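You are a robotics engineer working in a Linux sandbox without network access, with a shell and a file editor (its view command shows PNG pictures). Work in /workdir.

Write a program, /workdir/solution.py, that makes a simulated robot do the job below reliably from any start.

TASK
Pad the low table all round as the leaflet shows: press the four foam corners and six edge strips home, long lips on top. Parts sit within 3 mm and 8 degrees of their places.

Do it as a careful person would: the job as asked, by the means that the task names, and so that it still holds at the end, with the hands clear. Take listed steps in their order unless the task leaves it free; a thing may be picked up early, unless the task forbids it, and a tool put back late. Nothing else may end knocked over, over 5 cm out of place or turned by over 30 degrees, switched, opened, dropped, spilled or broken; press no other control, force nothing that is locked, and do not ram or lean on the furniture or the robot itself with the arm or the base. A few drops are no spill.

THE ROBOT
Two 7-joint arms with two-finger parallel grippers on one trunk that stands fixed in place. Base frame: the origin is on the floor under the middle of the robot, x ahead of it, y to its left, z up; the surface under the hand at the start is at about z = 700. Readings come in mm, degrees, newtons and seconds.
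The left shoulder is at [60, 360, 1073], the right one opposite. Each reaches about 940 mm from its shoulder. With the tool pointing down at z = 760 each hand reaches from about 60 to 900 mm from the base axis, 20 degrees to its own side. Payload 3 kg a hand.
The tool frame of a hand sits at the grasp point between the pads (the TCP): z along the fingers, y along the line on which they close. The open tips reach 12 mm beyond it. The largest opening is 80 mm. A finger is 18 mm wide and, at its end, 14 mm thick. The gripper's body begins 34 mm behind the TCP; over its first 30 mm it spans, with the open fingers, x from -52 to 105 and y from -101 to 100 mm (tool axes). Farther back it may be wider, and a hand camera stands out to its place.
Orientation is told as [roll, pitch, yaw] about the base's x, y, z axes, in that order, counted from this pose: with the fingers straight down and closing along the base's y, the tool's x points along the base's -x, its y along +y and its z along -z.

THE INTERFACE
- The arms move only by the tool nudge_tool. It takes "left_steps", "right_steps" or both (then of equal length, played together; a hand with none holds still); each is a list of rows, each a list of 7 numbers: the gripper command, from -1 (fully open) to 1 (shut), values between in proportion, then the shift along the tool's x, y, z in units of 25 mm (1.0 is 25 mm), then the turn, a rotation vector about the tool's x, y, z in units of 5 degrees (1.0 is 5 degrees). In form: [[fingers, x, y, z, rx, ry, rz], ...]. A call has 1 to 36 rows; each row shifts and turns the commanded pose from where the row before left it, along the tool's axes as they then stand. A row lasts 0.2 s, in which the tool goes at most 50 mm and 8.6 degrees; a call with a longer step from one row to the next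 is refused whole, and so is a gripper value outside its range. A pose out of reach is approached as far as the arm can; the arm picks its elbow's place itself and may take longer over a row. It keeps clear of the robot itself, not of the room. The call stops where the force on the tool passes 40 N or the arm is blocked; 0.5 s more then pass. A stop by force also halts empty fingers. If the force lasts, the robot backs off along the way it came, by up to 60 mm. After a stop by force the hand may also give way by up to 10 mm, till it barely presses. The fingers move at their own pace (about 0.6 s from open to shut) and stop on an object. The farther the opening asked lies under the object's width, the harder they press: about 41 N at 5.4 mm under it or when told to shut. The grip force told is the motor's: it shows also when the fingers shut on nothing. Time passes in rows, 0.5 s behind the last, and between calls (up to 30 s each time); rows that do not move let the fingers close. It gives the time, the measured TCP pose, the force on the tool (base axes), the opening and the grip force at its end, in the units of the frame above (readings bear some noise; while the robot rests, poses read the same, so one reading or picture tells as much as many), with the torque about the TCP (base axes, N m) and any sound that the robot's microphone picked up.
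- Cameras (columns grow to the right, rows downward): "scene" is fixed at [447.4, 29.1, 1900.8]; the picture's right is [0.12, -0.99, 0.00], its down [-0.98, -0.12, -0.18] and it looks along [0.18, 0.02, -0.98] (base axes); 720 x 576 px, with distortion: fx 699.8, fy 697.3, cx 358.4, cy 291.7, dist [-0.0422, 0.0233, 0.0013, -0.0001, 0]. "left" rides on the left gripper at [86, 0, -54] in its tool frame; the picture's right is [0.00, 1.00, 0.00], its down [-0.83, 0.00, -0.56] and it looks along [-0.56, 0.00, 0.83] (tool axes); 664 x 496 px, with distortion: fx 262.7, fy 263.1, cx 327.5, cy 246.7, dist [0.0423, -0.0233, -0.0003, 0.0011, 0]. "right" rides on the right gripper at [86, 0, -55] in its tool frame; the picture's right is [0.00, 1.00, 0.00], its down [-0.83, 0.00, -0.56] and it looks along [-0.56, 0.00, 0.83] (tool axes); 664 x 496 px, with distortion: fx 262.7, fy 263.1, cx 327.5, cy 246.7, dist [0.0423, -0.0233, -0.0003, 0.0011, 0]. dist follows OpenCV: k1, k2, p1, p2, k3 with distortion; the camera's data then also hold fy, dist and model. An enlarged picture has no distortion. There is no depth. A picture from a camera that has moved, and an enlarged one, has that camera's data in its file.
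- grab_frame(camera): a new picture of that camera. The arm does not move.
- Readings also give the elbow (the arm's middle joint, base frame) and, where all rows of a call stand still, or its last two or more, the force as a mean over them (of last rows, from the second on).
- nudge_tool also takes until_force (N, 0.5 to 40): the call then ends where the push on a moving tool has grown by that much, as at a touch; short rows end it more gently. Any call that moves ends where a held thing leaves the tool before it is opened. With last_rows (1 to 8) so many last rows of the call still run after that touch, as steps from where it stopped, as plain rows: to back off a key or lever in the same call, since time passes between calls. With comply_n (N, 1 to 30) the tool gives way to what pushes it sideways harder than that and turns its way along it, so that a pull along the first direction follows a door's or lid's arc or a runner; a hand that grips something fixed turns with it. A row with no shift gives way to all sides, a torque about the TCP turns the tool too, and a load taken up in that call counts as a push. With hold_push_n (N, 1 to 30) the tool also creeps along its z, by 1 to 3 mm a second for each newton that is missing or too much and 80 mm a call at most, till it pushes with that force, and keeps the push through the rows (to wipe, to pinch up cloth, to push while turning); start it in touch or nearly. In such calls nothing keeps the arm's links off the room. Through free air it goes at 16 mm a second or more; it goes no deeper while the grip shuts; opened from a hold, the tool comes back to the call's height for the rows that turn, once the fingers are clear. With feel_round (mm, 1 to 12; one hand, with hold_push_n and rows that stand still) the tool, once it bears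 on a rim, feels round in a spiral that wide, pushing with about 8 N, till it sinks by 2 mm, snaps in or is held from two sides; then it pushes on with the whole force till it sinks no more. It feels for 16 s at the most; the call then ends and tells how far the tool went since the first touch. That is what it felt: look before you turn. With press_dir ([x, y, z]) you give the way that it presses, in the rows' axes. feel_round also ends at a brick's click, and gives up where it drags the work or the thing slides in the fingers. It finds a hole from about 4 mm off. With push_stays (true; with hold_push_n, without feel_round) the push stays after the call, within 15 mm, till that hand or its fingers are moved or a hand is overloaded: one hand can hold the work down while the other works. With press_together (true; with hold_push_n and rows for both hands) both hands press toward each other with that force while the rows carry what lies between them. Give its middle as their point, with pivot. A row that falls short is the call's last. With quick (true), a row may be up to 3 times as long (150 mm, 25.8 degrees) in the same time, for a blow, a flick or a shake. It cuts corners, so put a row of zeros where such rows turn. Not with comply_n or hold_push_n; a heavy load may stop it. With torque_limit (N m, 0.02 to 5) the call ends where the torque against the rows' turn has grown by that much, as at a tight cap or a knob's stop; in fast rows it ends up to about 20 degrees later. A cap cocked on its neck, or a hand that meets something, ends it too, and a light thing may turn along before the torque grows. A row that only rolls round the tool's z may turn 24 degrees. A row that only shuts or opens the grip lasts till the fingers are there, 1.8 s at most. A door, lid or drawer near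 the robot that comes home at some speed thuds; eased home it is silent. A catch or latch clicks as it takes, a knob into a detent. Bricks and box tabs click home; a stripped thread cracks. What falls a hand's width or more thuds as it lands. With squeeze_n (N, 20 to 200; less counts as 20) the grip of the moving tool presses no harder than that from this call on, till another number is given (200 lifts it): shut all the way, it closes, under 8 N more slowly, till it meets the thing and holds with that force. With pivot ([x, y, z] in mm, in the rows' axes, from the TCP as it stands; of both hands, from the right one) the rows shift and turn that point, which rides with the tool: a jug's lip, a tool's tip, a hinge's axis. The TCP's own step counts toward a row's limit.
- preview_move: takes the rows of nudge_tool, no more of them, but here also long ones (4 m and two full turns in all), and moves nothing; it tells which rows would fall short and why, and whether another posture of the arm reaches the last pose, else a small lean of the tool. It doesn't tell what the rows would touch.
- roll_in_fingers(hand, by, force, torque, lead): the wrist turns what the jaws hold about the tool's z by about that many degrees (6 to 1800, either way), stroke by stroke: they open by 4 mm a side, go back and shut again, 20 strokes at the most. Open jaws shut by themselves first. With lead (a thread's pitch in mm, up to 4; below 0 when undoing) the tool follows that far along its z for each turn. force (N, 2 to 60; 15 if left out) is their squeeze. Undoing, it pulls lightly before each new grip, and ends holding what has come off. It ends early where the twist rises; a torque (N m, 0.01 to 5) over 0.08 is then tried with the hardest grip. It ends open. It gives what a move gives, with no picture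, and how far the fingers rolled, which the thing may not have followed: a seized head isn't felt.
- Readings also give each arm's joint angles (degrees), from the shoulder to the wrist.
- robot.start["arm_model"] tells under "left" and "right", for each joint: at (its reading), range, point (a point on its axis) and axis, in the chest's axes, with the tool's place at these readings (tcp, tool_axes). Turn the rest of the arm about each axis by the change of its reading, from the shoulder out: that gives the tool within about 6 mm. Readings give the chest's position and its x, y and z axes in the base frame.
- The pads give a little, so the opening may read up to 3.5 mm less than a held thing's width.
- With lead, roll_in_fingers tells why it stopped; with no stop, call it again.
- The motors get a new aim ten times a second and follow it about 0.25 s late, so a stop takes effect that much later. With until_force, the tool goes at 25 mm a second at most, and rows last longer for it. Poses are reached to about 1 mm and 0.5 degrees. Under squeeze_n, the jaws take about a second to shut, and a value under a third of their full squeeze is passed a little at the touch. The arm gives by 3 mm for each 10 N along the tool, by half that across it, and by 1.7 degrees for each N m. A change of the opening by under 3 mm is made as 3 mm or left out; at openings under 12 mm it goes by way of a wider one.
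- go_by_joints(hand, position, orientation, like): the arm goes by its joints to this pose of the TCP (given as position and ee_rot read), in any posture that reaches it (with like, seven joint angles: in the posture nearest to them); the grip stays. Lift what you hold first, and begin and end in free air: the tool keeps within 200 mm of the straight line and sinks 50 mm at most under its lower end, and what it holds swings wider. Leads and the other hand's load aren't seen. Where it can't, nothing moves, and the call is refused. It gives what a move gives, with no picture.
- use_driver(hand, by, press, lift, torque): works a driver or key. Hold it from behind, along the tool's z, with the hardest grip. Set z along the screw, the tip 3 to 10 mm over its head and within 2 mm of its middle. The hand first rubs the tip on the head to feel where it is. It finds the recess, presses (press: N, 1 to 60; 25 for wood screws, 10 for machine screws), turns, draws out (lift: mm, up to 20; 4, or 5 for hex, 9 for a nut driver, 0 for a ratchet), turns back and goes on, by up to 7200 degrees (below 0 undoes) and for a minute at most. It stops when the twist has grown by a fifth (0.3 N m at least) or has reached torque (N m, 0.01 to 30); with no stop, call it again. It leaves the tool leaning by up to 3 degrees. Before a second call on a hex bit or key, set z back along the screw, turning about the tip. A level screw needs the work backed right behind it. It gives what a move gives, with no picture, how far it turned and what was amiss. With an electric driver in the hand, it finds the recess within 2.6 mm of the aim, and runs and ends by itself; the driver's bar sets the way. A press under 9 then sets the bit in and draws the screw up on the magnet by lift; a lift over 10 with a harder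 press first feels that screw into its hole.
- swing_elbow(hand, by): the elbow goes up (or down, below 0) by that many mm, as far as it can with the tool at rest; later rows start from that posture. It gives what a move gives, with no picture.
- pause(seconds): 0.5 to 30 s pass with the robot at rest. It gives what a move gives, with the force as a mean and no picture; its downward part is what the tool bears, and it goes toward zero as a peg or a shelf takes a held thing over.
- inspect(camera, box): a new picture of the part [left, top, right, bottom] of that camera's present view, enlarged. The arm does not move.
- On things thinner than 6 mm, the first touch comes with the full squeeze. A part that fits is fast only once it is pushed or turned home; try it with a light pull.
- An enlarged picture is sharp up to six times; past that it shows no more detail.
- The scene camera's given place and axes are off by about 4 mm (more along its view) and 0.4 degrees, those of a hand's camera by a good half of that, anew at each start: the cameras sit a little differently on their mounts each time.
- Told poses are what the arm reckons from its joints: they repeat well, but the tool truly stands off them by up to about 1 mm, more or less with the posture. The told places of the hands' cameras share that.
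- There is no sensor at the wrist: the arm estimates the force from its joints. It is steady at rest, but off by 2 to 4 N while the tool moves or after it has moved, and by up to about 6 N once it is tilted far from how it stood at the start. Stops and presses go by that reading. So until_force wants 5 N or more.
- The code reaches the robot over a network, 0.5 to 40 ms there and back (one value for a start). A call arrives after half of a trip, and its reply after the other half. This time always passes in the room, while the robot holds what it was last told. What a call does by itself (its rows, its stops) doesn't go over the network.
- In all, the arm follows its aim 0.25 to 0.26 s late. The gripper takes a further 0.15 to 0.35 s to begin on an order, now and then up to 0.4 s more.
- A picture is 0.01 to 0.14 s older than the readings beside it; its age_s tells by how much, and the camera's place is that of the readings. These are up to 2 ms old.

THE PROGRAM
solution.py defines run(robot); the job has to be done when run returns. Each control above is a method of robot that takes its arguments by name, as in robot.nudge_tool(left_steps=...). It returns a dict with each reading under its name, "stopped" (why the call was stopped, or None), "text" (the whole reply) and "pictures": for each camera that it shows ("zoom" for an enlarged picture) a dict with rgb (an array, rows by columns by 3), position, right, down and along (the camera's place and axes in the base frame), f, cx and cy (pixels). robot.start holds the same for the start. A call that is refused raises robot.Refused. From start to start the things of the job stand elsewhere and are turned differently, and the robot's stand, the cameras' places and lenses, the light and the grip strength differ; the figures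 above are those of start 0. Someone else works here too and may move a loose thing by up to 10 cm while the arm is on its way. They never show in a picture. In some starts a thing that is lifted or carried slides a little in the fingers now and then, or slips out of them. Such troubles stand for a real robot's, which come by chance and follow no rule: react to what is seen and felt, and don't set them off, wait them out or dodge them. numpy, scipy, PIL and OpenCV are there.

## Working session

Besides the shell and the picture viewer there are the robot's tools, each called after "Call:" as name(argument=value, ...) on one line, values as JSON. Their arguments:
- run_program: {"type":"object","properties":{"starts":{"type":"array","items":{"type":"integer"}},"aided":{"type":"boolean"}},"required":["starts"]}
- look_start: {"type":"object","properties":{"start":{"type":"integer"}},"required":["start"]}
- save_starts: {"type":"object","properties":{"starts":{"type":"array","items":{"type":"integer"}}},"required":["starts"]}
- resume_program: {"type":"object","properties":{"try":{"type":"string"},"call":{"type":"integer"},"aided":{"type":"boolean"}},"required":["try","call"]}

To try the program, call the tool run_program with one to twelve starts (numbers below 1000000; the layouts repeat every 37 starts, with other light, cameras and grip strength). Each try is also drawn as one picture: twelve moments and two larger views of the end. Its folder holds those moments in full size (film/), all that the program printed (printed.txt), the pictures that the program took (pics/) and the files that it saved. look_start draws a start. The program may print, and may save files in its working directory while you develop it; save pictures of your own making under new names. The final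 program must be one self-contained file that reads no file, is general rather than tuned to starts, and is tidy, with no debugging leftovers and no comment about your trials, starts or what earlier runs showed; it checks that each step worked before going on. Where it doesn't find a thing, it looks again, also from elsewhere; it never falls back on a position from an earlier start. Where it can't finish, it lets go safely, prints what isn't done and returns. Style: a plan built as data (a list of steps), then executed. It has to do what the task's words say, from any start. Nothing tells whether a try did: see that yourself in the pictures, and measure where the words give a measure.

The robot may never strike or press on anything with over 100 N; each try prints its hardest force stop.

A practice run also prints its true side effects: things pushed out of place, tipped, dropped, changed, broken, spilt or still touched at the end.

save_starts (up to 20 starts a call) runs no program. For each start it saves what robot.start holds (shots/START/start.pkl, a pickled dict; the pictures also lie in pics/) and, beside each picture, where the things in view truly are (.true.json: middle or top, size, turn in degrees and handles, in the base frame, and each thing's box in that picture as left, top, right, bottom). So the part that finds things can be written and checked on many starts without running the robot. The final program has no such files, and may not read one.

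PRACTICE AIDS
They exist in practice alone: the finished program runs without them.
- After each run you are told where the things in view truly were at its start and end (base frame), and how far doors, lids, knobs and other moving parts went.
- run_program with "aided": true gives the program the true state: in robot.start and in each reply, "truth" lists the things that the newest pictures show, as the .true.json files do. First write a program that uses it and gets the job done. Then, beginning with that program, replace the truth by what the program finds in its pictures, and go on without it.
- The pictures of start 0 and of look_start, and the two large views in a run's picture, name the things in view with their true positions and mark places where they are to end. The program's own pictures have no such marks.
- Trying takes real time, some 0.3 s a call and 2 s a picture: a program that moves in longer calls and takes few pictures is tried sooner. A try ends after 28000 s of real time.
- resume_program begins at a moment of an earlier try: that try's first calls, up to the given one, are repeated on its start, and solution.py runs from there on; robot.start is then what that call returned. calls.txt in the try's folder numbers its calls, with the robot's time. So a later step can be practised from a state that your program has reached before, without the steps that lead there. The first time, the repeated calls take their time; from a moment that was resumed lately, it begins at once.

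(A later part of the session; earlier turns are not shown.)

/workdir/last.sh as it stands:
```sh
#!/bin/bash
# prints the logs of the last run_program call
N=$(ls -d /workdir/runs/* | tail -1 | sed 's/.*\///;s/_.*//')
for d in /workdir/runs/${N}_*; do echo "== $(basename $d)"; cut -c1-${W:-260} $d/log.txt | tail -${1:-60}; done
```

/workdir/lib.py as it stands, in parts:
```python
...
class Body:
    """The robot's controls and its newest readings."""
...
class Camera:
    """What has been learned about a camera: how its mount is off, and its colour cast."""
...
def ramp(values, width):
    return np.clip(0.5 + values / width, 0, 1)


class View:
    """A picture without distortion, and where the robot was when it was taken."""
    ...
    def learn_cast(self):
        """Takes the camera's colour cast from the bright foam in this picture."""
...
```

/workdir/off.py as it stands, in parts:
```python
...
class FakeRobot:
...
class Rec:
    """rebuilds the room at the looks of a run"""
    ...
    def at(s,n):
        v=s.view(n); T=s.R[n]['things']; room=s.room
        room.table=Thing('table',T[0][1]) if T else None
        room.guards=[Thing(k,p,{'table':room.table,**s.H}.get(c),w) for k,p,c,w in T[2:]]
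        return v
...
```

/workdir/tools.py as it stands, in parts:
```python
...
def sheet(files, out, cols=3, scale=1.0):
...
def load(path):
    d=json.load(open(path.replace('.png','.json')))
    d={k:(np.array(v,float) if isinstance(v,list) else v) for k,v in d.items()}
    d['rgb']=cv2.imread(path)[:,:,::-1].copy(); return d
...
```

```bash
cd /workdir; cat src/j_job.py
```

```text
# ---------------------------------------------------------------- the job

# Places for the left hand's camera (mirrored for the right one), with the hand's yaw and pitch.
LOOKOUTS = [((600, 350, 1220), 0, 24), ((740, 480, 1130), -80, 14), ((520, 250, 1200), -50, 40),
            ((480, 430, 1120), -30, 5)]
LIP_OVER = {"strip": 18.0, "corner": 23.0}  # how far out the long lip lies over the top, the short one not yet under it
GIVE = np.array([0.13, 0.13, 0.26])  # mm for each newton, along the tool's axes


def lookout(hand, eye, yaw, pitch):
    side = hand.arm.side
    return shift(*np.multiply(eye, (1, side, 1))) @ turn("z", yaw * side) @ turn("y", pitch) @ FINGERS_DOWN @ shift(-86, 0, 54)


class Job:
    def __init__(self, robot):
        self.body = Body(robot)
        self.hands = self.body.hands
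        self.room = Room(self.body)
        self.seats = leaflet()
        self.filled = {}
        self.holder = None
        self.home = None

    @property
    def table(self):
        return self.room.table

    @property
    def loose(self):
        return self.room.carried_by(None)

    @property
    def open_seats(self):
        return [seat for seat in self.seats if seat not in self.filled]

    # ---- getting about

    def check(self, arrived):
        if not arrived:
            raise Trouble(self.body.reading["stopped"])

    def move(self, hand, *poses, **options):
        self.check(hand.go(*poses, **options))

    def travel(self, hand, goal, may_shoo=True):
        if hand is self.holder:
            self.let_table_go()
        cruise = self.table.pose[2, 3] + 95 if self.table else BENCH + 400
        way = plan_route(hand, goal, cruise, self.room.things)
        if way is None and may_shoo:
            self.park(self.body.other(hand))
            way = plan_route(hand, goal, cruise, self.room.things)
        if way is None:
            raise Trouble(f"the {hand.name} hand has no free way")
        self.check(self.body.play({hand: way}))

    def park(self, hand):
        side = hand.arm.side
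        self.travel(hand, shift(470, 520 * side, 1080) @ turn("z", -65 * side) @ FINGERS_DOWN, may_shoo=False)

    # ---- looking round

    def look_round(self, places):
        """Takes pictures from one lookout after the other until the table and all guards are found."""
        views = []
        for place in places:
            for hand in self.hands:
                hand.asked = hand.asked if self.room.carried_by(hand) else 80
                self.travel(hand, lookout(hand, *place))
            views += [self.room.look(hand) for hand in self.hands]
            yield views

    def survey(self):
        for views in self.look_round(LOOKOUTS):
            for view in views[-2:]:
                view.learn_cast()
            if self.room.find_table(views):
                break
        else:
            raise Trouble("the table is nowhere to be seen")
        views = views + [self.align(hand) for hand in self.hands]
        mounts = {camera: (0.3,) * 6 for camera in self.room.cameras.values()}
        fit({self.table: (10, 10, 10, 4, 4, 4), **mounts}, views, self.room.things)
        self.home = self.table.pose
        self.room.find_guards(views)
        fit({**{thing: (5, 5, 5, 1.5, 1.5, 3) for thing in [self.table, *self.loose]}, **mounts}, views, self.room.things, (4, 2))
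        if any(map(self.room.missing, WANTED)):
            self.search()

    def align(self, hand):
        """Shows the camera its own open fingers against the table's top."""
        for yaw in (45, 10, 80):
            pose = turn("z", -yaw * hand.arm.side) @ turn("y", 28) @ FINGERS_DOWN
            self.travel(hand, shift(*self.table.pose[:3, 3]) @ pose @ shift(68, 0, -43))
            view = self.room.look(hand)
            aligned = align_camera(view)
            self.park(hand)
            if aligned:
                return view
            view.camera.pose = shift()
        return view

    def search(self):
        """Finds the table and the loose guards anew."""
        self.room.guards = [guard for guard in self.room.guards if guard.carrier]
        for views in self.look_round(LOOKOUTS):
            if self.room.find_table(views):
                self.room.find_guards(views)
                if not any(map(self.room.missing, WANTED)):
                    return

    # ---- carrying the table

    def carry_table(self, goal, padded):
        """Lifts the table between both hands and sets it down at the goal."""
        poses = bearing_poses(self.table.pose, padded)
        outward = [unit((pose - self.table.pose)[:3, 3] * (1, 1, 0)) for pose in poses]
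        for hand, pose, way in zip(self.hands, poses, outward):
            hand.asked = 70
            self.travel(hand, shift(*20 * way + 70 * UP) @ pose)
        before = self.table.pose
        if not self.room.find_table([self.room.look(hand) for hand in self.hands]) or gap(before, self.table.pose)[0] > 8:
            raise Trouble("the table is not where it was")
        for hand, pose, way in zip(self.hands, poses, outward):
            self.move(hand, shift(*20 * way) @ pose, step=8, until_force=12)
        unloaded = [hand.force for hand in self.hands]
        try:
            self.both([shift(*-21.5 * way) for way in outward], step=3)
            if min((hand.force - free) @ way for hand, free, way in zip(self.hands, unloaded, outward)) < 4:
                raise Trouble("the hands have not met the table's edges")
            self.both([shift(z=30)] * 2, step=5)
            across = goal @ inverse(self.table.pose)
            self.both([across] * 2, step=8, pivot=self.table.pose)
            self.table.pose = goal
            outward = [across[:3, :3] @ way for way in outward]
            self.both([shift(z=-46)] * 2, step=4)
        finally:
            self.both([shift(*22 * way) for way in outward], step=3)
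            self.both([shift(z=130)] * 2, step=30)
        if not self.room.find_table([self.room.look(hand) for hand in self.hands]):
            raise Trouble("the table is not where it was set down")

    def both(self, motions, step, pivot=shift()):
        """Moves both hands at once, each by its motion in the base frame."""
        count = int(np.ceil(max(gap(hand.pose, motion @ hand.pose)[0] for hand, motion in zip(self.hands, motions)) / step))
        self.check(self.body.play({
            hand: [between(pivot, motion @ pivot, (k + 1) / count) @ inverse(pivot) @ hand.pose for k in range(count)]
            for hand, motion in zip(self.hands, motions)}))

    def bring_within_reach(self):
        goal = best_work_place(self.hands, self.open_seats, self.loose, self.table)
        if gap(goal, self.table.pose) > (1, 1) or gap(goal, self.table.pose)[1] > 1:
            self.carry_table(goal, padded=False)

    def put_table_back(self):
        if not self.open_seats and out_of_place(self.table.pose, self.home):
            yaw = wrap(heading(self.home[:, 0]) - heading(self.table.pose[:, 0]))
            self.carry_table(moved(self.table.pose, (self.home - self.table.pose)[:3, 3] * (1, 1, 0), yaw), padded=True)
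            if out_of_place(self.table.pose, self.home):
                raise Trouble("the table is not back in its place")

    # ---- holding the table down

    def hold_table(self, worker, seat, in_hand):
        """Has the other hand press the table down, clear of the worker's way to the seat."""
        hand, out = self.body.other(worker), OUTSIDE[seat.kind]
        work = [seat.at(self.table, *stop) @ inverse(in_hand) for stop in ((0, 0), (out, 0), (out, 80))]
        holds = Holds(hand, self.table, self.loose)
        cost = holds.rate(seat, worker, worker.arm.reach(work)[0]).max(axis=0)
        if not np.isfinite(cost.min(initial=np.inf)):
            raise Trouble("there is no room to hold the table down")
        if hand is self.holder and any(np.less(gap(hand.pose, pose), (12, 4)).all() for pose in holds.poses[cost < cost.min() + 0.6]):
            return
        spot = inverse(self.table.pose) @ holds.poses[cost.argmin()]
        hand.asked = 0
        self.travel(hand, raised(self.table.pose @ spot, 90))
        self.follow_table([self.room.look(hand)], 25)
        self.move(hand, raised(self.table.pose @ spot, 10))
        free = hand.force
        self.holder = hand
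        if hand.go(raised(self.table.pose @ spot, -15), step=5, until_force=8):
            raise Trouble("the holding hand has not met the table")
        for _ in range(6):
            lacking = 24 * UP - (hand.force - free)
            if np.linalg.norm(lacking) < 5:
                break
            self.move(hand, hand.pose @ shift(*-GIVE * (lacking @ hand.pose[:3, :3])), step=2)

    def let_table_go(self):
        hand, self.holder = self.holder, None
        self.move(hand, raised(hand.pose, 50), step=10)

    def follow_table(self, views, within):
        before = self.table.pose
        if not self.room.find_table(views) or gap(before, self.table.pose)[0] > within:
            raise Trouble("the table is not where it was")

    # ---- taking a guard

    def choose(self, seat):
        fixed = [thing for thing in self.room.things if thing not in self.loose]
        now = {pair: rate_pick(*pair, self.room.things) for pair in itertools.product(self.hands, self.loose)}
        later = {pair: rate_pick(*pair, fixed) for pair in now}
        seats = self.open_seats
        cost, *choice = share_out(self.hands, seats, self.loose, self.table,
                                  lambda each, *pair: (now if each is seat else later)[pair])[seats.index(seat)]
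        if cost >= OUT_OF_QUESTION:
            raise Trouble(f"no {seat.kind} can be brought there")
        return choice

    def confirm(self, guard, views):
        if not self.room.refit(guard, views, (8, 8, 4, 1.5, 1.5, 6)):
            self.room.guards.remove(guard)
            raise Trouble(f"the {guard.kind} is not where it was")

    def fetch(self, seat):
        hand, guard, grip = self.choose(seat)
        hand.asked = min(80, grip.width + 14)
        self.travel(hand, raised(guard.pose @ grip.pose, 135))
        views = [self.room.look(hand)]
        self.confirm(guard, views)
        self.hold_table(hand, seat, inverse(grip.pose))
        self.travel(hand, raised(guard.pose @ grip.pose, 135))
        self.move(hand, raised(guard.pose @ grip.pose, 35))
        self.confirm(guard, views + [self.room.look(hand)])
        goal = guard.pose @ grip.pose
        self.move(hand, raised(goal, 22), goal, step=5, until_force=10)
        hand.settle(goal)
        hand.open_to(grip.width - 6.5)
        self.body.wait(1.5)
        guard.carrier, guard.pose, guard.width = hand, inverse(grip.pose), grip.width
        self.move(hand, raised(hand.pose, 20), step=5)
        self.move(hand, raised(hand.pose, 70))
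        self.check_grip(guard, self.room.look(hand))
        return guard

    def check_grip(self, guard, view):
        if not self.room.refit(guard, [view], (3, 3, 3, 6, 6, 6), (20, 10, 5, 3, 2)):
            self.room.guards.remove(guard)
            raise Trouble(f"the {guard.kind} is not in the fingers")

    # ---- pressing it on

    def aim(self, guard, seat, out, up):
        return seat.at(self.table, out, up) @ inverse(guard.pose)

    def line_up(self, guard, seat):
        """Brings the long lip over the table's top, correcting by a picture at each stop."""
        hand, out = guard.carrier, OUTSIDE[seat.kind]
        self.travel(hand, self.aim(guard, seat, out, 80))
        self.hold_table(hand, seat, guard.pose)
        views = []
        for stop in ((out, 25), (out, 2.5), (out - 11, 2.5), (LIP_OVER[seat.kind], 2.5)):
            views.append(self.room.look(hand))
            self.check_grip(guard, views[-1])
            self.follow_table(views, 15)
            self.move(hand, self.aim(guard, seat, *stop), step=5, until_force=10)
            hand.settle(self.aim(guard, seat, *stop), until_force=10)
        views.append(self.room.look(hand))
        self.check_grip(guard, views[-1])
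        self.follow_table(views, 15)

    def push_home(self, hand, goal, way):
        """Pushes to the goal and on until a snap is heard or the push is firm; tells whether it snapped."""
        self.body.sounds.clear()
        free = hand.force
        hand.go(shift(*-2 * way) @ goal, step=2, until_force=12)
        for _ in range(14):
            if self.snapped or (free - hand.force) @ way > 24 or (hand.pose - goal)[:3, 3] @ way > 6:
                break
            hand.go(shift(*way) @ hand.pose)
        return self.snapped

    @property
    def snapped(self):
        return any("snap" in sound for sound in self.body.sounds)

    def pad(self, seat):
        held = [guard for hand in self.hands for guard in self.room.carried_by(hand)]
        guard = held[0] if held else self.fetch(seat)
        hand = guard.carrier
        self.line_up(guard, seat)
        level = self.aim(guard, seat, LIP_OVER[seat.kind], -0.3)
        hand.go(level, step=2, until_force=10)
        hand.settle(level, until_force=10)
        way = seat.at(self.table)[:3, 0]
        if not self.push_home(hand, self.aim(guard, seat, 0, -0.3), way):
            hand.go(shift(*-(OUTSIDE[seat.kind] - 10) * way) @ hand.pose, step=4)
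            raise Trouble(f"the {seat.kind} has not snapped on")
        hand.open_to(guard.width + 12)
        guard.carrier, guard.pose = self.table, seat.pose
        self.filled[seat] = guard
        self.move(hand, raised(hand.pose, 70), step=15)
        self.room.refit(guard, [self.room.look(hand)], (2, 2, 2, 3, 3, 3))
        guard.pose = seat.pose

    # ---- ending a step that went wrong, and the job

    def recover(self):
        if self.holder:
            self.let_table_go()
        if self.table and any(map(self.room.missing, WANTED)):
            self.search()

    def withdraw(self):
        for hand in self.hands:
            self.park(hand)


def run(robot):
    job = Job(robot)
    plan = [("find the table and the guards", job.survey, ()),
            ("bring the table within reach", job.bring_within_reach, ()),
            *((f"press on {seat.name}", job.pad, (seat,)) for seat in job.seats),
            ("put the table back", job.put_table_back, ()),
            ("take the hands away", job.withdraw, ())]
    for number, (what, step, arguments) in enumerate(plan):
        for attempt in range(4):
            try:
                if attempt:
                    job.recover()
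                step(*arguments)
                break
            except Trouble as trouble:
                print(f"{what}: {trouble}")
        else:
            print("Not done:", "; ".join(what for what, *_ in plan[number:]))
            return
```

```bash
cd /workdir; ./last.sh 70; ls runs/019_start22/pics | head -50; cat t15.py; cat dev.py | head -90; cat tools.py
```

```text
== 019_start22
#0 t=0 survey
  #4 fit table None ok 0.90 232 moved [-7.6  5.9  1.3  1.3 -3.2 -0.6] err [ 0.8  5.8 -0. ] dyaw -0.2 tilt 3.5/3 
  #10 survey [ 0.7 -0.5 -6.3  0.1 -0.2 -0.2] [-1.2 -1.8 -0.1 -0.2 -0.  -0.1] 10 [543.2  54.7 848.6] err [-0.3 -0.4  1.5] dyaw 0.1 tilt 3.2/3
#10 t=20 bring_within_reach
#10 t=20 pad one corner of the first long side
  #10 choose right [ 565.9 -353.9  735.8] grip 3
  #12 fit corner None ok 0.61 58 moved [-0.4 -1.1 -3.4  0.3  0.  -0.3] err [ 0.5 -0.4  0.4] dyaw 0.1 tilt 0.3/90 
  #14 fit table None ok 0.93 126 moved [ 1.   0.6  0.2 -0.  -0.  -0. ] err [0.7 0.2 1.7] dyaw 0.1 tilt 3.2/3 
    #16 stopped in row 5 (left hand): the force on the tool changed by as much as was asked; the commanded pose now li []
  #22 hold_table [ 0.1  1.  23.6] [45.7 65.  18.7]
  #25 fit corner None FAIL 0.52 116 moved [0. 0. 0. 0. 0. 0.] err [ 0.5 -0.4  0.4] dyaw 0.1 tilt 0.3/90 
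  TROUBLE in pad the corner is not where it was
#25 t=46 recover
#26 t=48 search
  #30 fit table None ok 0.98 266 moved [-0.8 -0.6  0.4 -0.   0.1  0. ] err [-0.2 -0.5  2.1] dyaw 0.1 tilt 3.1/3 
#30 t=54 pad one corner of the first long side
  #30 choose right [ 566.2 -353.4  736.4] grip 3
  #32 fit corner None ok 0.61 59 moved [-0.3 -0.3 -3.4  0.2 -0.1  0. ] err [ 0.6 -0.2  1. ] dyaw 0.0 tilt 0.8/90 
  #34 fit table None ok 0.95 128 moved [ 0.4  0.7 -0.4  0.1 -0.1  0. ] err [0.3 0.3 1.7] dyaw 0.1 tilt 3.2/3 
    #36 stopped in row 4 (left hand): the force on the tool passed its limit at 40 N (the readings are from after the  []
  #41 hold_table [ 0.3  0.9 21.6] [45.1 64.7 18.7]
  #44 fit corner None FAIL 0.51 119 moved [0. 0. 0. 0. 0. 0.] err [ 0.6 -0.2  1. ] dyaw 0.0 tilt 0.8/90 
  TROUBLE in pad the corner is not where it was
#44 t=75 recover
#45 t=77 search
  #49 fit table None ok 0.98 264 moved [-0.4 -0.7 -0.3 -0.2  0.1 -0. ] err [-0.2 -0.6  1.4] dyaw 0.1 tilt 3.1/3 
#49 t=83 pad one corner of the first long side
  #49 choose right [ 566.3 -353.3  734.3] grip 3
  #51 fit corner None ok 0.60 59 moved [-0.6 -0.4 -1.7  0.2 -0.   0.3] err [ 0.5 -0.4  0.6] dyaw 0.0 tilt 0.3/90 
  #53 fit table None ok 0.94 126 moved [ 0.8  0.7  0.   0.2 -0.1 -0. ] err [0.8 0.2 1.4] dyaw 0.1 tilt 3.2/3 
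    #55 stopped in row 4 (left hand): the force on the tool passed its limit at 40 N (the readings are from after the  []
  #59 hold_table [-0.5  1.2 20.2] [45.5 64.1 19. ]
  #62 fit corner None ok 0.57 135 moved [-0.2 -0.3 -0.1 -0.  -0.1 -0.3] err [ 0.3 -0.7  0.5] dyaw -0.2 tilt 0.2/90 
  #72 fit corner right FAIL 0.49 42 moved [0. 0. 0. 0. 0. 0.] err [-0.7 -0.5 -0.3] dyaw 0.1 tilt 0.5/90 open 62.1 1.5N
  TROUBLE in pad the corner is not in the fingers
#72 t=116 recover
#73 t=117 search
    #75  ['heard: thud']
  #77 fit table None ok 0.98 265 moved [-0.5 -0.8 -0.1 -0.2  0.1 -0. ] err [ 0.1 -0.8  1.3] dyaw 0.1 tilt 3.1/3 
#77 t=123 pad one corner of the first long side
  #77 choose right [ 568.4 -352.5  735.6] grip 3
  #79 fit corner None ok 0.61 59 moved [-0.6 -0.7 -3.2  0.2  0.1  0. ] err [ 0.2 -0.7  0.4] dyaw 0.1 tilt 0.7/90 
  #81 fit table None ok 0.93 124 moved [ 0.4  0.8 -0.   0.1 -0.2  0. ] err [0.7 0.1 1.3] dyaw 0.1 tilt 3.2/3 
    #83 stopped in row 4 (left hand): the force on the tool changed by as much as was asked; the commanded pose now li []
  #88 hold_table [-1.5 -0.5 22.2] [45.8 64.4 19.2]
  #91 fit corner None FAIL 0.53 123 moved [0. 0. 0. 0. 0. 0.] err [ 0.2 -0.7  0.4] dyaw 0.1 tilt 0.7/90 
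  TROUBLE in pad the corner is not where it was
== 019_start36
#0 t=0 survey
  #4 fit table None ok 0.76 203 moved [ 2.9  5.4  8.9  0.3 -0.8  0.5] err [ 3.9 -0.2 -0.4] dyaw -0.0 tilt 0.9/0 
  TROUBLE in survey the right hand has no free way
  TROUBLE in survey the right hand has no free way
#8 t=12 recover
#8 t=12 search
  #12 fit table None ok 0.90 240 moved [-1.5  1.   2.3 -0.5  0.  -0. ] err [2.3 0.2 2. ] dyaw -0.0 tilt 0.8/0 
#12 t=17 survey
  #16 fit table None ok 0.90 244 moved [-0.  -0.1 -0.2 -0.   0.1  0. ] err [2.2 0.1 1.8] dyaw -0.0 tilt 0.7/0 
  TROUBLE in survey the right hand has no free way
  TROUBLE in survey the right hand has no free way
#20 t=30 recover
#20 t=30 survey
  #24 fit table None ok 0.87 231 moved [ 0.2 -0.1 -0.3  0.  -0.1  0. ] err [2.6 0.  1.4] dyaw 0.0 tilt 0.8/0 
  TROUBLE in survey the right hand has no free way
  TROUBLE in survey the right hand has no free way
#28 t=43 recover
#28 t=43 survey
  #32 fit table None ok 0.91 244 moved [ 0.1  0.3 -0.  -0.1 -0.  -0. ] err [2.7 0.2 1.4] dyaw 0.0 tilt 0.9/0 
  TROUBLE in survey the right hand has no free way
  TROUBLE in survey the right hand has no free way
000_left.json
000_left.png
000_right.json
000_right.png
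000_scene.json
000_scene.png
003_left.json
003_left.png
004_right.json
004_right.png
007_left.json
007_left.png
011_right.json
011_right.png
015_right.json
015_right.png
017_left.json
017_left.png
030_right.json
030_right.png
036_left.json
036_left.png
037_right.json
037_right.png
040_right.json
040_right.png
042_left.json
042_left.png
054_right.json
054_right.png
060_left.json
060_left.png
061_right.json
061_right.png
064_right.json
064_right.png
066_left.json
066_left.png
077_right.json
077_right.png
089_right.json
089_right.png
094_left.json
094_left.png
095_right.json
095_right.png
098_right.json
098_right.png
100_left.json
100_left.png
from off import *
r=Rec('runs/019_start22'); ims=[]
for n in (12,25,72):
    v=r.at(n); ims+=[overlay(v,r.room.things,1,True),pinkish(v)]; print(v.camera.cast*100)
sheet(ims,'pics/a.png',2,1)
r=Rec('runs/019_start36'); v=r.at(32); h=r.H['right']; print(r.room.table.pose[:3,3])
pose = turn("z", -45 * h.arm.side) @ turn("y", 28) @ FINGERS_DOWN
goal=shift(*r.room.table.pose[:3, 3]) @ pose @ shift(68, 0, -43); J,c=h.arm.reach(goal); print(np.degrees(J),c,goal[:3,3])


# ---- dev helpers
import pickle
np.set_printoptions(precision=1, suppress=True, linewidth=200)
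LOG = None
def log(*a):
    global LOG
    LOG = LOG or open('log.txt', 'w')
    print(*[np.round(x, 2) if isinstance(x, (float, np.floating)) else x for x in a], file=LOG, flush=True)
def near(truth, name, p):
    c = [t for t in truth if name in t['name']]
    return min(c, key=lambda t: np.linalg.norm(np.array(t['centre'][:len(p)]) - p)) if c else None
def brief(t): return None if t is None else (t['centre'], t.get('yaw'), t.get('tilt'))
def true_part(t):
    a = t['yaw'] + 90 if 'corner' in t['name'] else (t['yaw'] + 180) % 180 - 90
    return shift(*t['centre']) @ turn('z', a)
def true_table(t): return shift(*t['centre']) @ turn('z', t['yaw']) @ shift(z=67.2)
def xgrasp(kind, tau, flip, w, h, leg=1):
    G = turn('y', -tau) @ turn('z', -90 * flip) @ FINGERS_DOWN
    c = turn('y', -tau)[:3, 0]; z = G[:3, 2]
    mid = np.array([0, 0, 5.]); k = (h - (mid[2] + w / 2 * c[2])) / z[2]
    G = shift(*(mid + (k - 12) * z)) @ G
    if kind == 'strip': return G
    return shift(-37.7) @ turn('z', 45 * leg) @ shift(33, -20 * leg) @ G
SHOTS = []
def shot(b, hand, tag, **more):
    pic = b.call('grab_frame', camera=hand.name if hasattr(hand, 'name') else hand)['pictures']
    r = b.reading
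    SHOTS.append(dict(tag=tag, cam=list(pic)[0], reading={k: v for k, v in r.items() if k != 'pictures'}, **more))
    pickle.dump(SHOTS, open('shots.pkl', 'wb'))
    return list(pic.values())[0]
def stop(b): return (b.reading['stopped'] or '')[:60], b.sounds[-2:]
def xtravel(hand, goal, cruise=980, other=None):
    for way in routes(hand, goal, cruise):
        J = follow(hand.arm, way, hand.joints)
        if J is None: continue
        o = hand.body.other(hand)
        if room_between(hand.arm, J, o.arm, o.joints).min() < 12: continue
        if not hand.body.play({hand: way}): raise Trouble(hand.body.reading['stopped'])
        return
    raise Trouble('no route')
def xhome(hand):
    xtravel(hand, shift(480, 420 * hand.arm.side, 1080) @ turn('z', -65 * hand.arm.side) @ FINGERS_DOWN)
def xhold(holder, pusher, T, seat, poses):
    J, c = pusher.arm.reach(poses)
    cand = []
    for x in (-120, -80, -40, 0, 40, 80, 120):
        for yaw in range(0, 360, 30):
            for lean in (0, 12, 24):
                p = apply(T, (x, 0, 5.8))
                cand.append((shift(*p) @ turn('z', yaw) @ turn('y', lean) @ FINGERS_DOWN @ shift(z=-12), abs(np.cross(p - seat[:3, 3], seat[:3, 0])[2]), lean))
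    H, ch = holder.arm.reach([c[0] for c in cand])
    room = room_between(holder.arm, H, pusher.arm, J)
    cost = ch + np.array([(c[1] / 40) ** 2 + (c[2] / 30) ** 2 for c in cand]) + (np.maximum(60 - room, 0) / 30) ** 2
    k = np.argmin(cost); log('hold', apply(inverse(T), cand[k][0][:3, 3]), 'off', cand[k][1], 'lean', cand[k][2], 'room', room[k])
    return cand[k][0]
def xpress(holder, H, force=28):
    holder.asked = 0
    xtravel(holder, raised(H, 40)); holder.go(raised(H, 12)); f0 = holder.force
    holder.go(raised(H, -20), step=5, until_force=8)
    for _ in range(4):
        missing = force - (holder.force - f0)[2]
        if missing < 3: break
        holder.go(raised(holder.pose, -missing * 0.25), step=3)
    log('held', holder.force - f0, holder.pose[:3, 3], H[:3, 3])
def xrel(b, kind, seat_in_table):
    tb = near(b.reading['truth'], 'table', [600, 0]); T = true_table(tb); S = T @ seat_in_table
    t = near(b.reading['truth'], kind, S[:3, 3])
    return apply(inverse(S), t['centre']), t['yaw'], t['tilt'], 'T', brief(tb)
def zoom(b, hand, P, half=60):
    cam = hand.pose @ shift(86, 0, -54) @ turn('y', -34) @ turn('z', 90)
    q = apply(inverse(cam), P); u, v = 329 + 262 * q[0] / q[2], 247 + 262 * q[1] / q[2]
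    u = np.clip(u, half, 664 - half); v = np.clip(v, half * .75, 496 - half * .75)
    b.call('inspect', camera=hand.name, box=[int(u - half), int(v - half * .75), int(u + half), int(v + half * .75)])

ARM_MODEL = {'left': {'at': [6.41, -5.38, 4.72, 115.33, 0.48, 70.02, 10.96], 'range': [[-164.0, 164.0], [-99.0, 99.0], [-164.0, 164.0], [6.0, 174.0], [-164.0, 164.0], [-33.0, 179.0], [-209.0, 119.0]], 'point': [[60.0, 360.0, 0.0], [60.0, 360.0, 0.0], [30.6, 363.3, 314.6], [111.2, 347.4, 322.3], [493.0, 272.9, 268.7], [493.0, 272.9, 268.7], [579.4, 256.1, 161.7]], 'axis': [[0.0, 0.0, -1.0], [0.1116, 0.9938, 0.0], [0.0931, -0.0105, -0.9956], [0.1927, 0.9812, 0.0077], [-0.9227, 0.1785, 0.3416], [0.1899, 0.9818, -0.0002], [0.0, 0.0002, 1.0]], 'slides': [0.0, 0.0, 0.0, 0.0, 0.0, 0.0, 0.0], 'tcp': [579.4, 256.1, 61.7], 'tool_axes': [[-1.0, -0.0002, 0.0], [-0.0002, 1.0, -0.0002], [0.0, -0.0002, -1.0]]}, 'right': {'at': [1.54, -5.35, 2.44, 117.15, 0.15, 68.14, 3.88], 'range': [[-164.0, 164.0], [-99.0, 99.0], [-164.0, 164.0], [6.0, 174.0], [-164.0, 164.0], [-33.0, 179.0], [-209.0, 119.0]], 'point': [[60.0, -360.0, 0.0], [60.0, -360.0, 0.0], [30.5, -360.8, 314.6], [112.5, -355.1, 322.3], [498.8, -328.6, 256.3], [498.8, -328.6, 256.3], [586.7, -322.7, 149.4]], 'axis': [[0.0, 0.0, 1.0], [-0.0268, 0.9996, 0.0], [-0.0932, -0.0025, 0.9956], [-0.0692, 0.9976, -0.004], [0.9264, 0.0627, -0.3714], [-0.0682, 0.9977, -0.0016], [0.0011, -0.0015, -1.0]], 'slides': [0.0, 0.0, 0.0, 0.0, 0.0, 0.0, 0.0], 'tcp': [586.8, -322.9, 49.4], 'tool_axes': [[-1.0, -0.0005, -0.0011], [-0.0005, 1.0, -0.0015], [0.0011, -0.0015, -1.0]]}}
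def looking(eye, yaw, pitch):
    return shift(*eye) @ turn('z', yaw) @ turn('y', pitch) @ FINGERS_DOWN @ shift(-86, 0, 54)
import cv2, numpy as np
def sheet(files, out, cols=3, scale=1.0):
    ims=[cv2.imread(f) if isinstance(f,str) else f for f in files]
    ims=[cv2.resize(i,None,fx=scale,fy=scale,interpolation=cv2.INTER_AREA if scale<1 else cv2.INTER_CUBIC) for i in ims]
    h=max(i.shape[0] for i in ims); w=max(i.shape[1] for i in ims)
    rows=(len(ims)+cols-1)//cols
    S=np.zeros((rows*h,cols*w,3),np.uint8)
    for k,i in enumerate(ims):
        S[(k//cols)*h:(k//cols)*h+i.shape[0],(k%cols)*w:(k%cols)*w+i.shape[1]]=i
    cv2.imwrite(out,S)
import json
def load(path):
    d=json.load(open(path.replace('.png','.json')))
    d={k:(np.array(v,float) if isinstance(v,list) else v) for k,v in d.items()}
    d['rgb']=cv2.imread(path)[:,:,::-1].copy(); return d
def rays(pic,uv):
    uv=np.atleast_2d(np.array(uv,float))
    K=np.array([[pic['f'],0,pic['cx']],[0,pic.get('fy',pic['f']),pic['cy']],[0,0,1.]])
    xy=cv2.undistortPoints(uv.reshape(-1,1,2),K,np.array(pic.get('dist',np.zeros(5)),float)).reshape(-1,2)
    return xy[:,:1]*pic['right']+xy[:,1:]*pic['down']+pic['along']
def onplane(pic,uv,p0,n):
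    r=rays(pic,uv); t=((np.array(p0)-pic['position'])@n)/(r@n); return pic['position']+r*t[:,None]
```

View /workdir/pics/a.png

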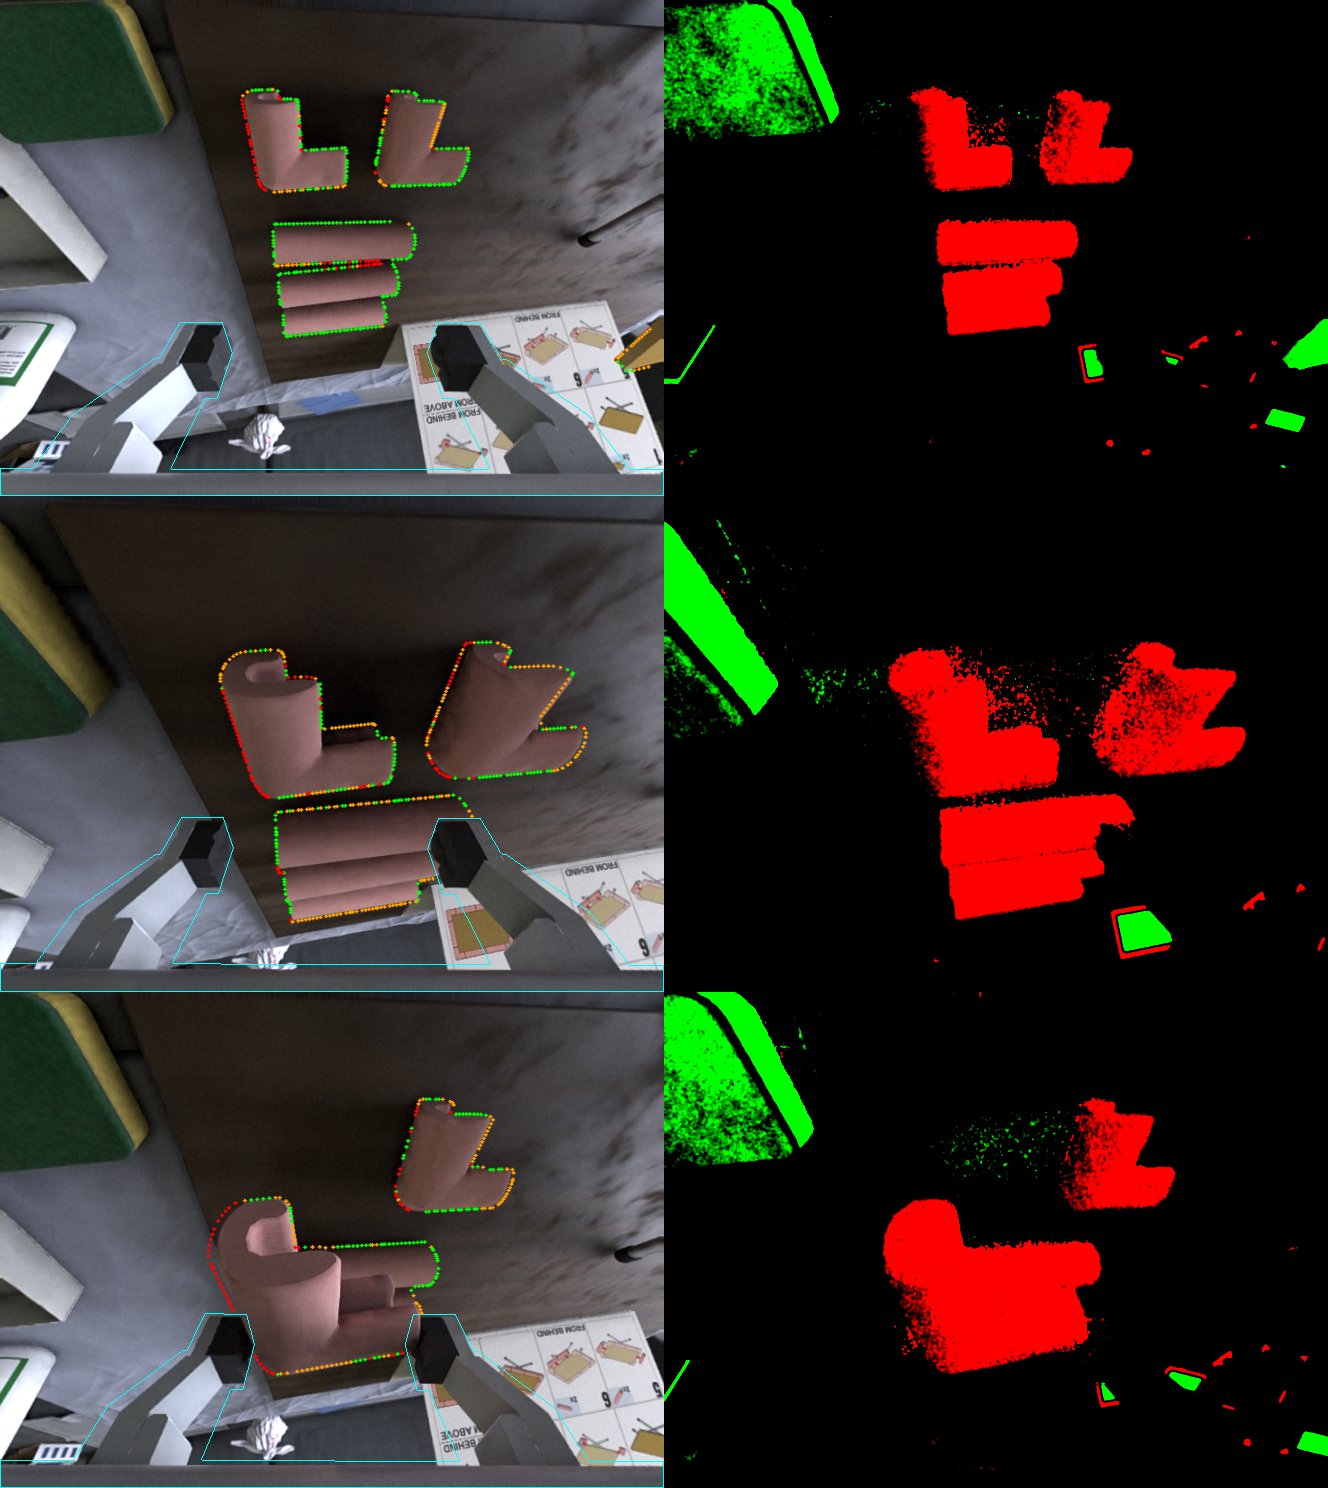

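```bash
cd /workdir; ls runs; ls shots/0/pics; cat > t16.py <<'E'
from tools import *
import glob
sheet([glob.glob(f'shots/{s}/pics/*right.png')[0] for s in range(0,36,1)][:24],'pics/a.png',6,0.4)
E
python3 t16.py
```

```text
003_start0
004_start0
005_start36
006_start36
007_start36
008_start0
009_start0
010_start110
010_start147
010_start184
010_start221
010_start258
010_start73
011_start0
011_start37
011_start74
012_start34
012_start36
013_start34
013_start36
014_start36
015_start36
016_start36
017_start110
017_start35
017_start73
018_start0
018_start12
018_start2
018_start28
018_start30
018_start33
019_start22
019_start36
000_left.json
000_left.png
000_left.true.json
000_right.json
000_right.png
000_right.true.json
000_scene.json
000_scene.png
000_scene.true.json
```

View /workdir/pics/a.png

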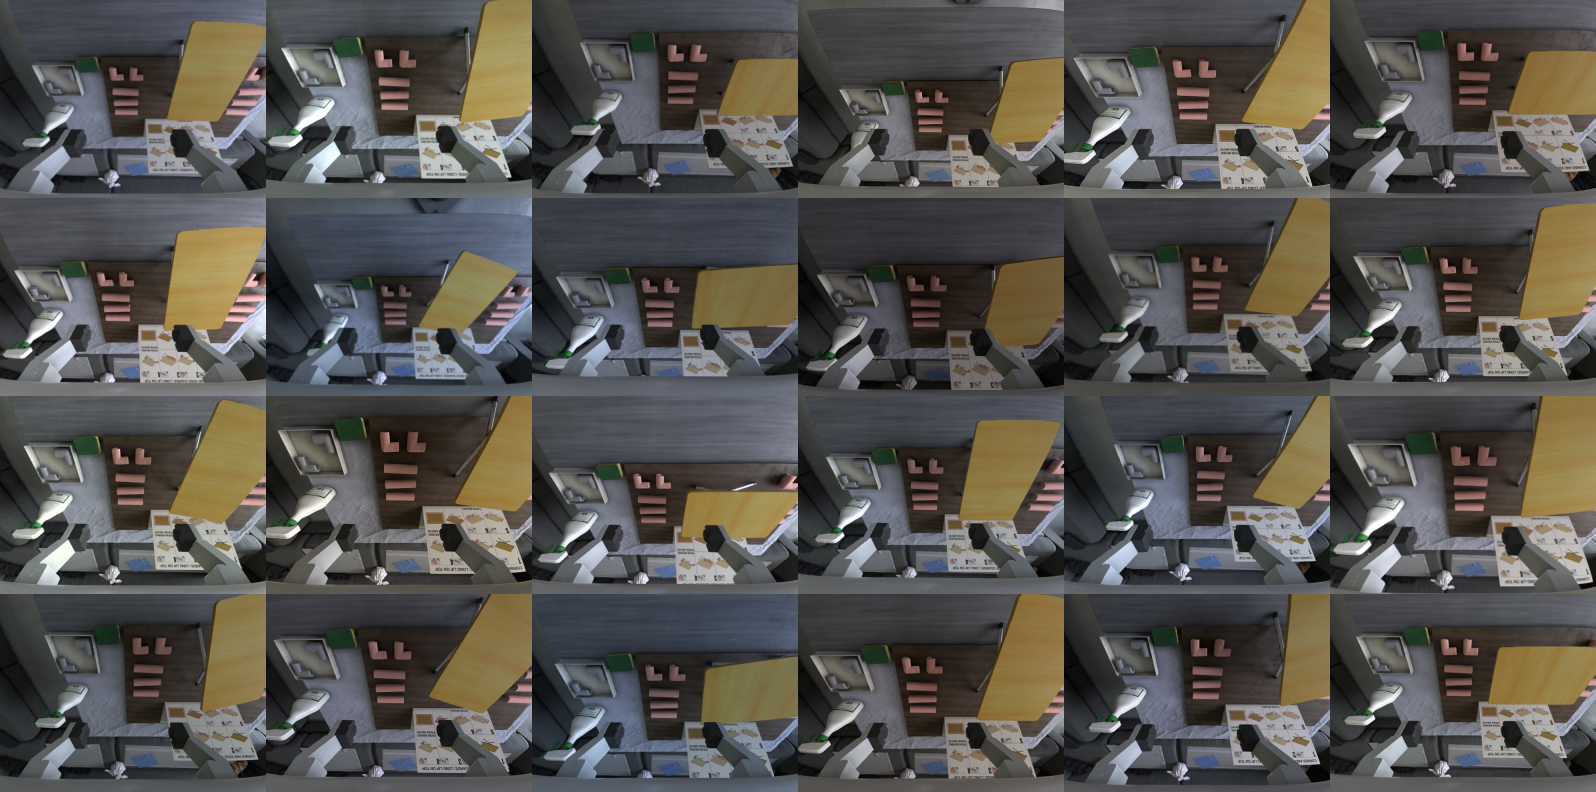

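```bash
cd /workdir; cat > t16.py <<'E'
from off import *
r=Rec('runs/019_start22'); ims=[]
for n in (12,25,72):
    v=r.at(n); c=v.camera.cast
    rgb=cv2.GaussianBlur(v.rgb,(0,0),1.0)*np.float32([np.exp(-c[0]),1,np.exp(c[1])])
    R,G,B=np.moveaxis(rgb,2,0)
    f=R+B-2*G
    ims+=[np.uint8(np.clip(v.rgb[...,::-1]*2.2,0,255)), cv2.cvtColor(np.uint8(np.clip(f*8+60,0,255)),cv2.COLOR_GRAY2BGR), cv2.cvtColor(np.uint8(np.clip((R-G)*8+20,0,255)),cv2.COLOR_GRAY2BGR)]
    if n==25:
        for x in range(215,260,3): print(x,v.rgb[215:220,x].mean(0),f[215:220,x].mean().round(1))
    if n==72:
        for x in range(205,260,3): print(x,v.rgb[285:290,x].mean(0),f[285:290,x].mean().round(1))
sheet(ims,'pics/a.png',3,0.9)
E
python3 t16.py
```

```text
215 [18.5 14.4 10.2] -0.3
218 [18.4 14.9 11.1] -0.6
221 [17.  13.6  9.7] -1.3
224 [16.5 13.4  9.1] -1.6
227 [15.2 11.7  7.8] -0.2
230 [57.  44.1 39.4] 5.9
233 [75.6 57.5 51.2] 9.3
236 [75.2 57.  49.5] 9.3
239 [72.6 52.9 46. ] 10.7
242 [71.6 52.3 45.5] 11.1
245 [73.  53.  46.3] 11.9
248 [74.4 53.1 47.7] 13.4
251 [76.2 55.1 49.4] 13.9
254 [77.5 56.  51.1] 14.4
257 [77.6 55.9 50.7] 14.5
205 [59.3 61.4 65.8] 0.7
208 [57.4 58.3 62.3] 0.6
211 [55.5 57.4 60.4] -0.4
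214 [54.4 55.  58.8] 1.0
217 [52.7 53.  57.2] 1.1
220 [52.6 53.7 56.2] -0.1
223 [60.1 52.6 51.8] 4.9
226 [69.3 50.9 46.6] 11.1
229 [62.3 44.8 39.7] 11.1
232 [58.1 39.9 35.6] 12.1
235 [61.5 43.9 40. ] 11.9
238 [64.3 46.1 42. ] 12.7
241 [66.3 46.6 43.9] 15.0
244 [67.7 47.8 45. ] 15.4
247 [68.8 48.6 45.7] 15.4
250 [67.  48.6 45.1] 13.8
253 [67.6 47.8 44.9] 14.7
256 [66.6 46.7 43.9] 15.4
259 [67.6 47.8 45.2] 15.3
```

View /workdir/pics/a.png

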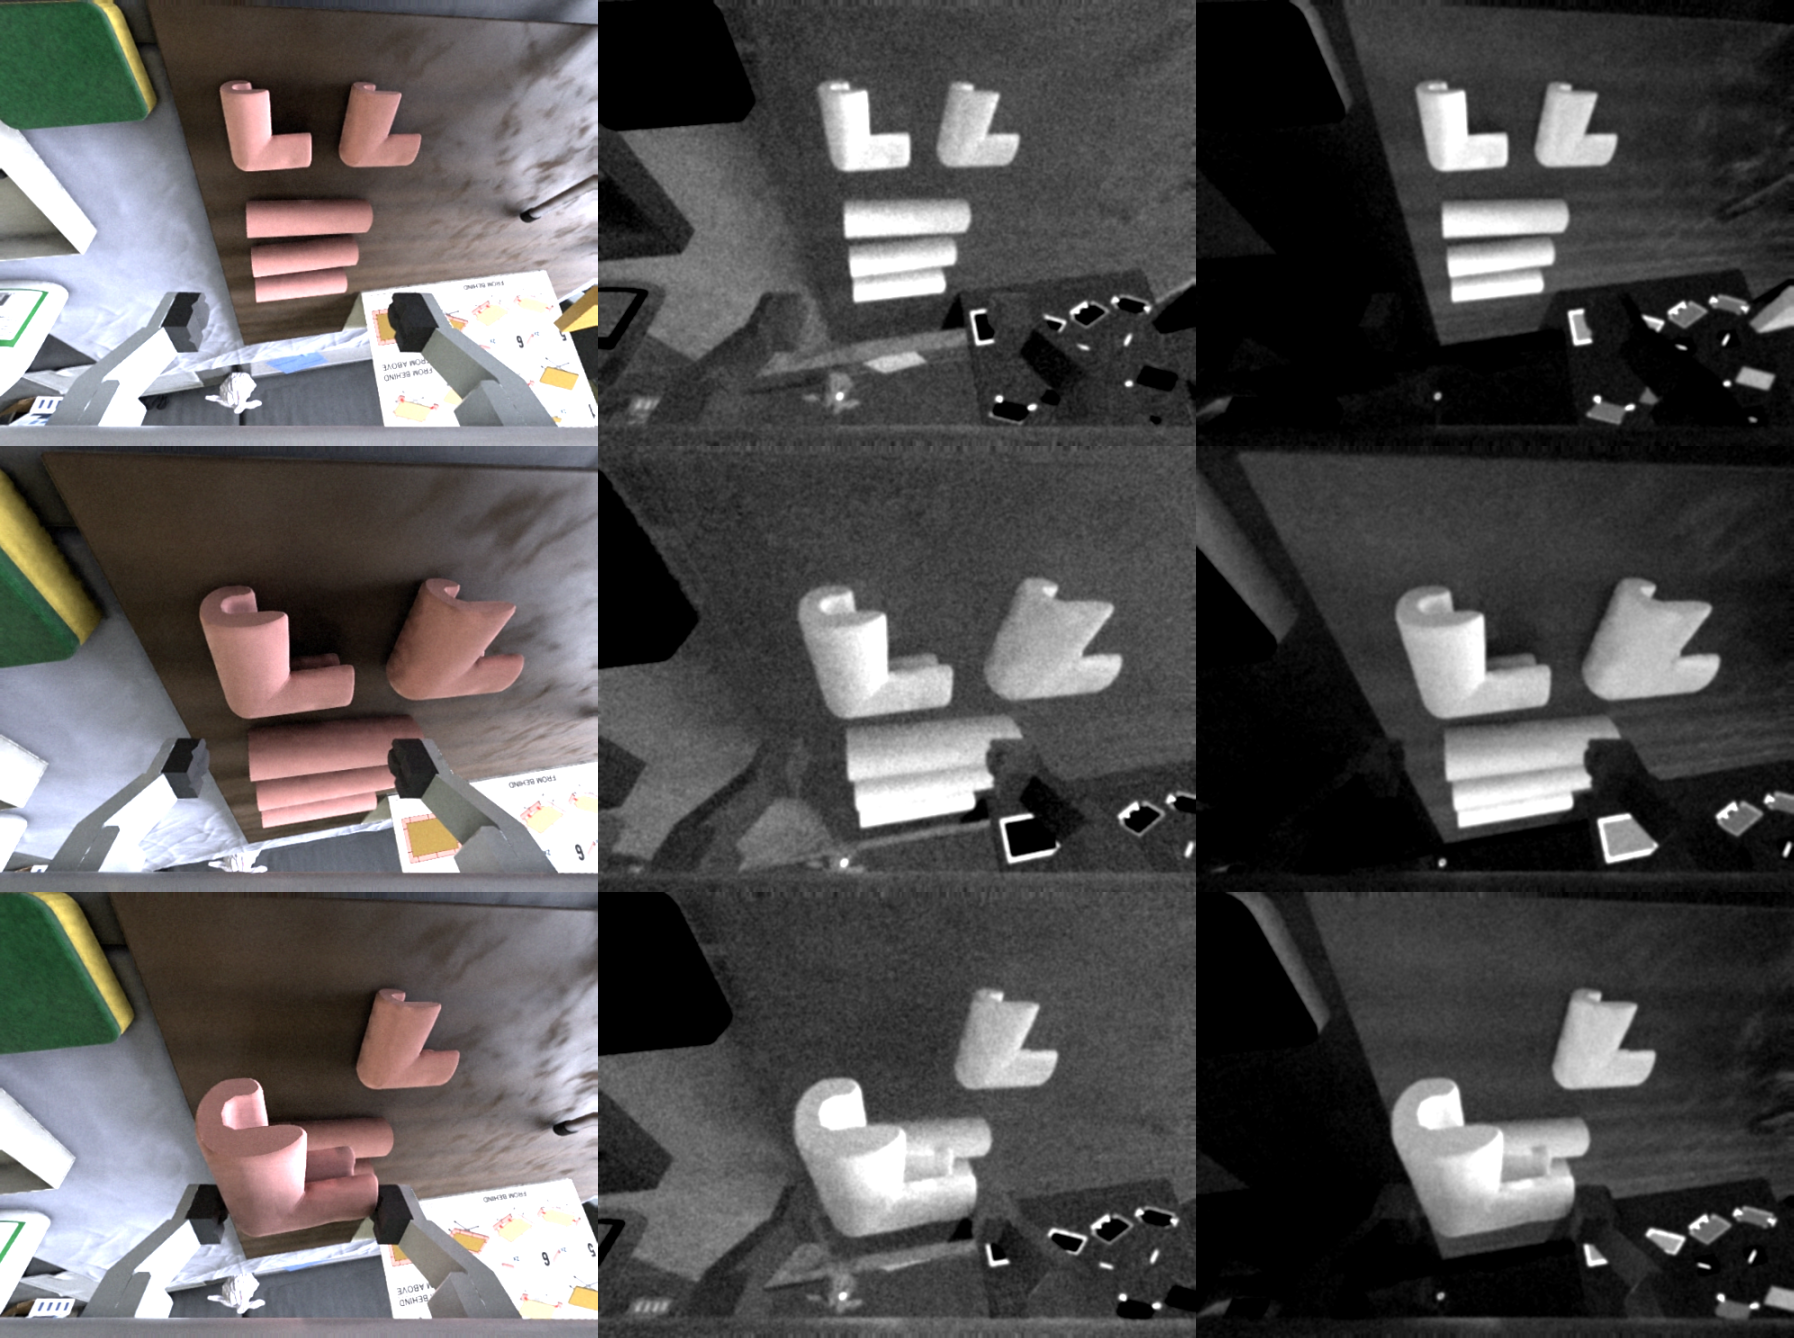

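```bash
cd /workdir; cat > t16.py <<'E'
from off import *
import random
random.seed(3)
ims=[]
b=Body(FakeRobot(pickle.load(open('shots/0/start.pkl','rb'))))
for run in sorted(glob.glob('runs/01[0-7]*')):
    fs=[f for f in sorted(glob.glob(f'{run}/pics/*.png')) if 'zoom' not in f and 'scene' not in f]
    if len(fs)<5: continue
    f=random.choice(fs[2:]); side='left' if 'left' in f else 'right'
    cam=Camera(); v=View(load(f'{run}/pics/000_{side}.png'),cam,b.hands,b.hands[0]); v.learn_cast()
    v=View(load(f),cam,b.hands,b.hands[0]); c=cam.cast
    rgb=cv2.GaussianBlur(v.rgb,(0,0),0.8)*np.float32([np.exp(-c[0]),1,np.exp(c[1])])
    R,G,B=np.moveaxis(rgb,2,0)
    f=R-G-0.8*np.maximum(G-B,0)
    m=ramp(f-np.maximum(0.07*G+2.5,6),4)
    ims+=[np.uint8(np.clip(v.rgb[...,::-1]*1.5,0,255)), np.uint8(np.dstack([np.clip(f*8,0,255),v.colours['pink']*255,m*255]))]
print(len(ims))
sheet(ims[:32],'pics/a.png',6,0.48)
E
python3 t16.py
```

```text
20
```

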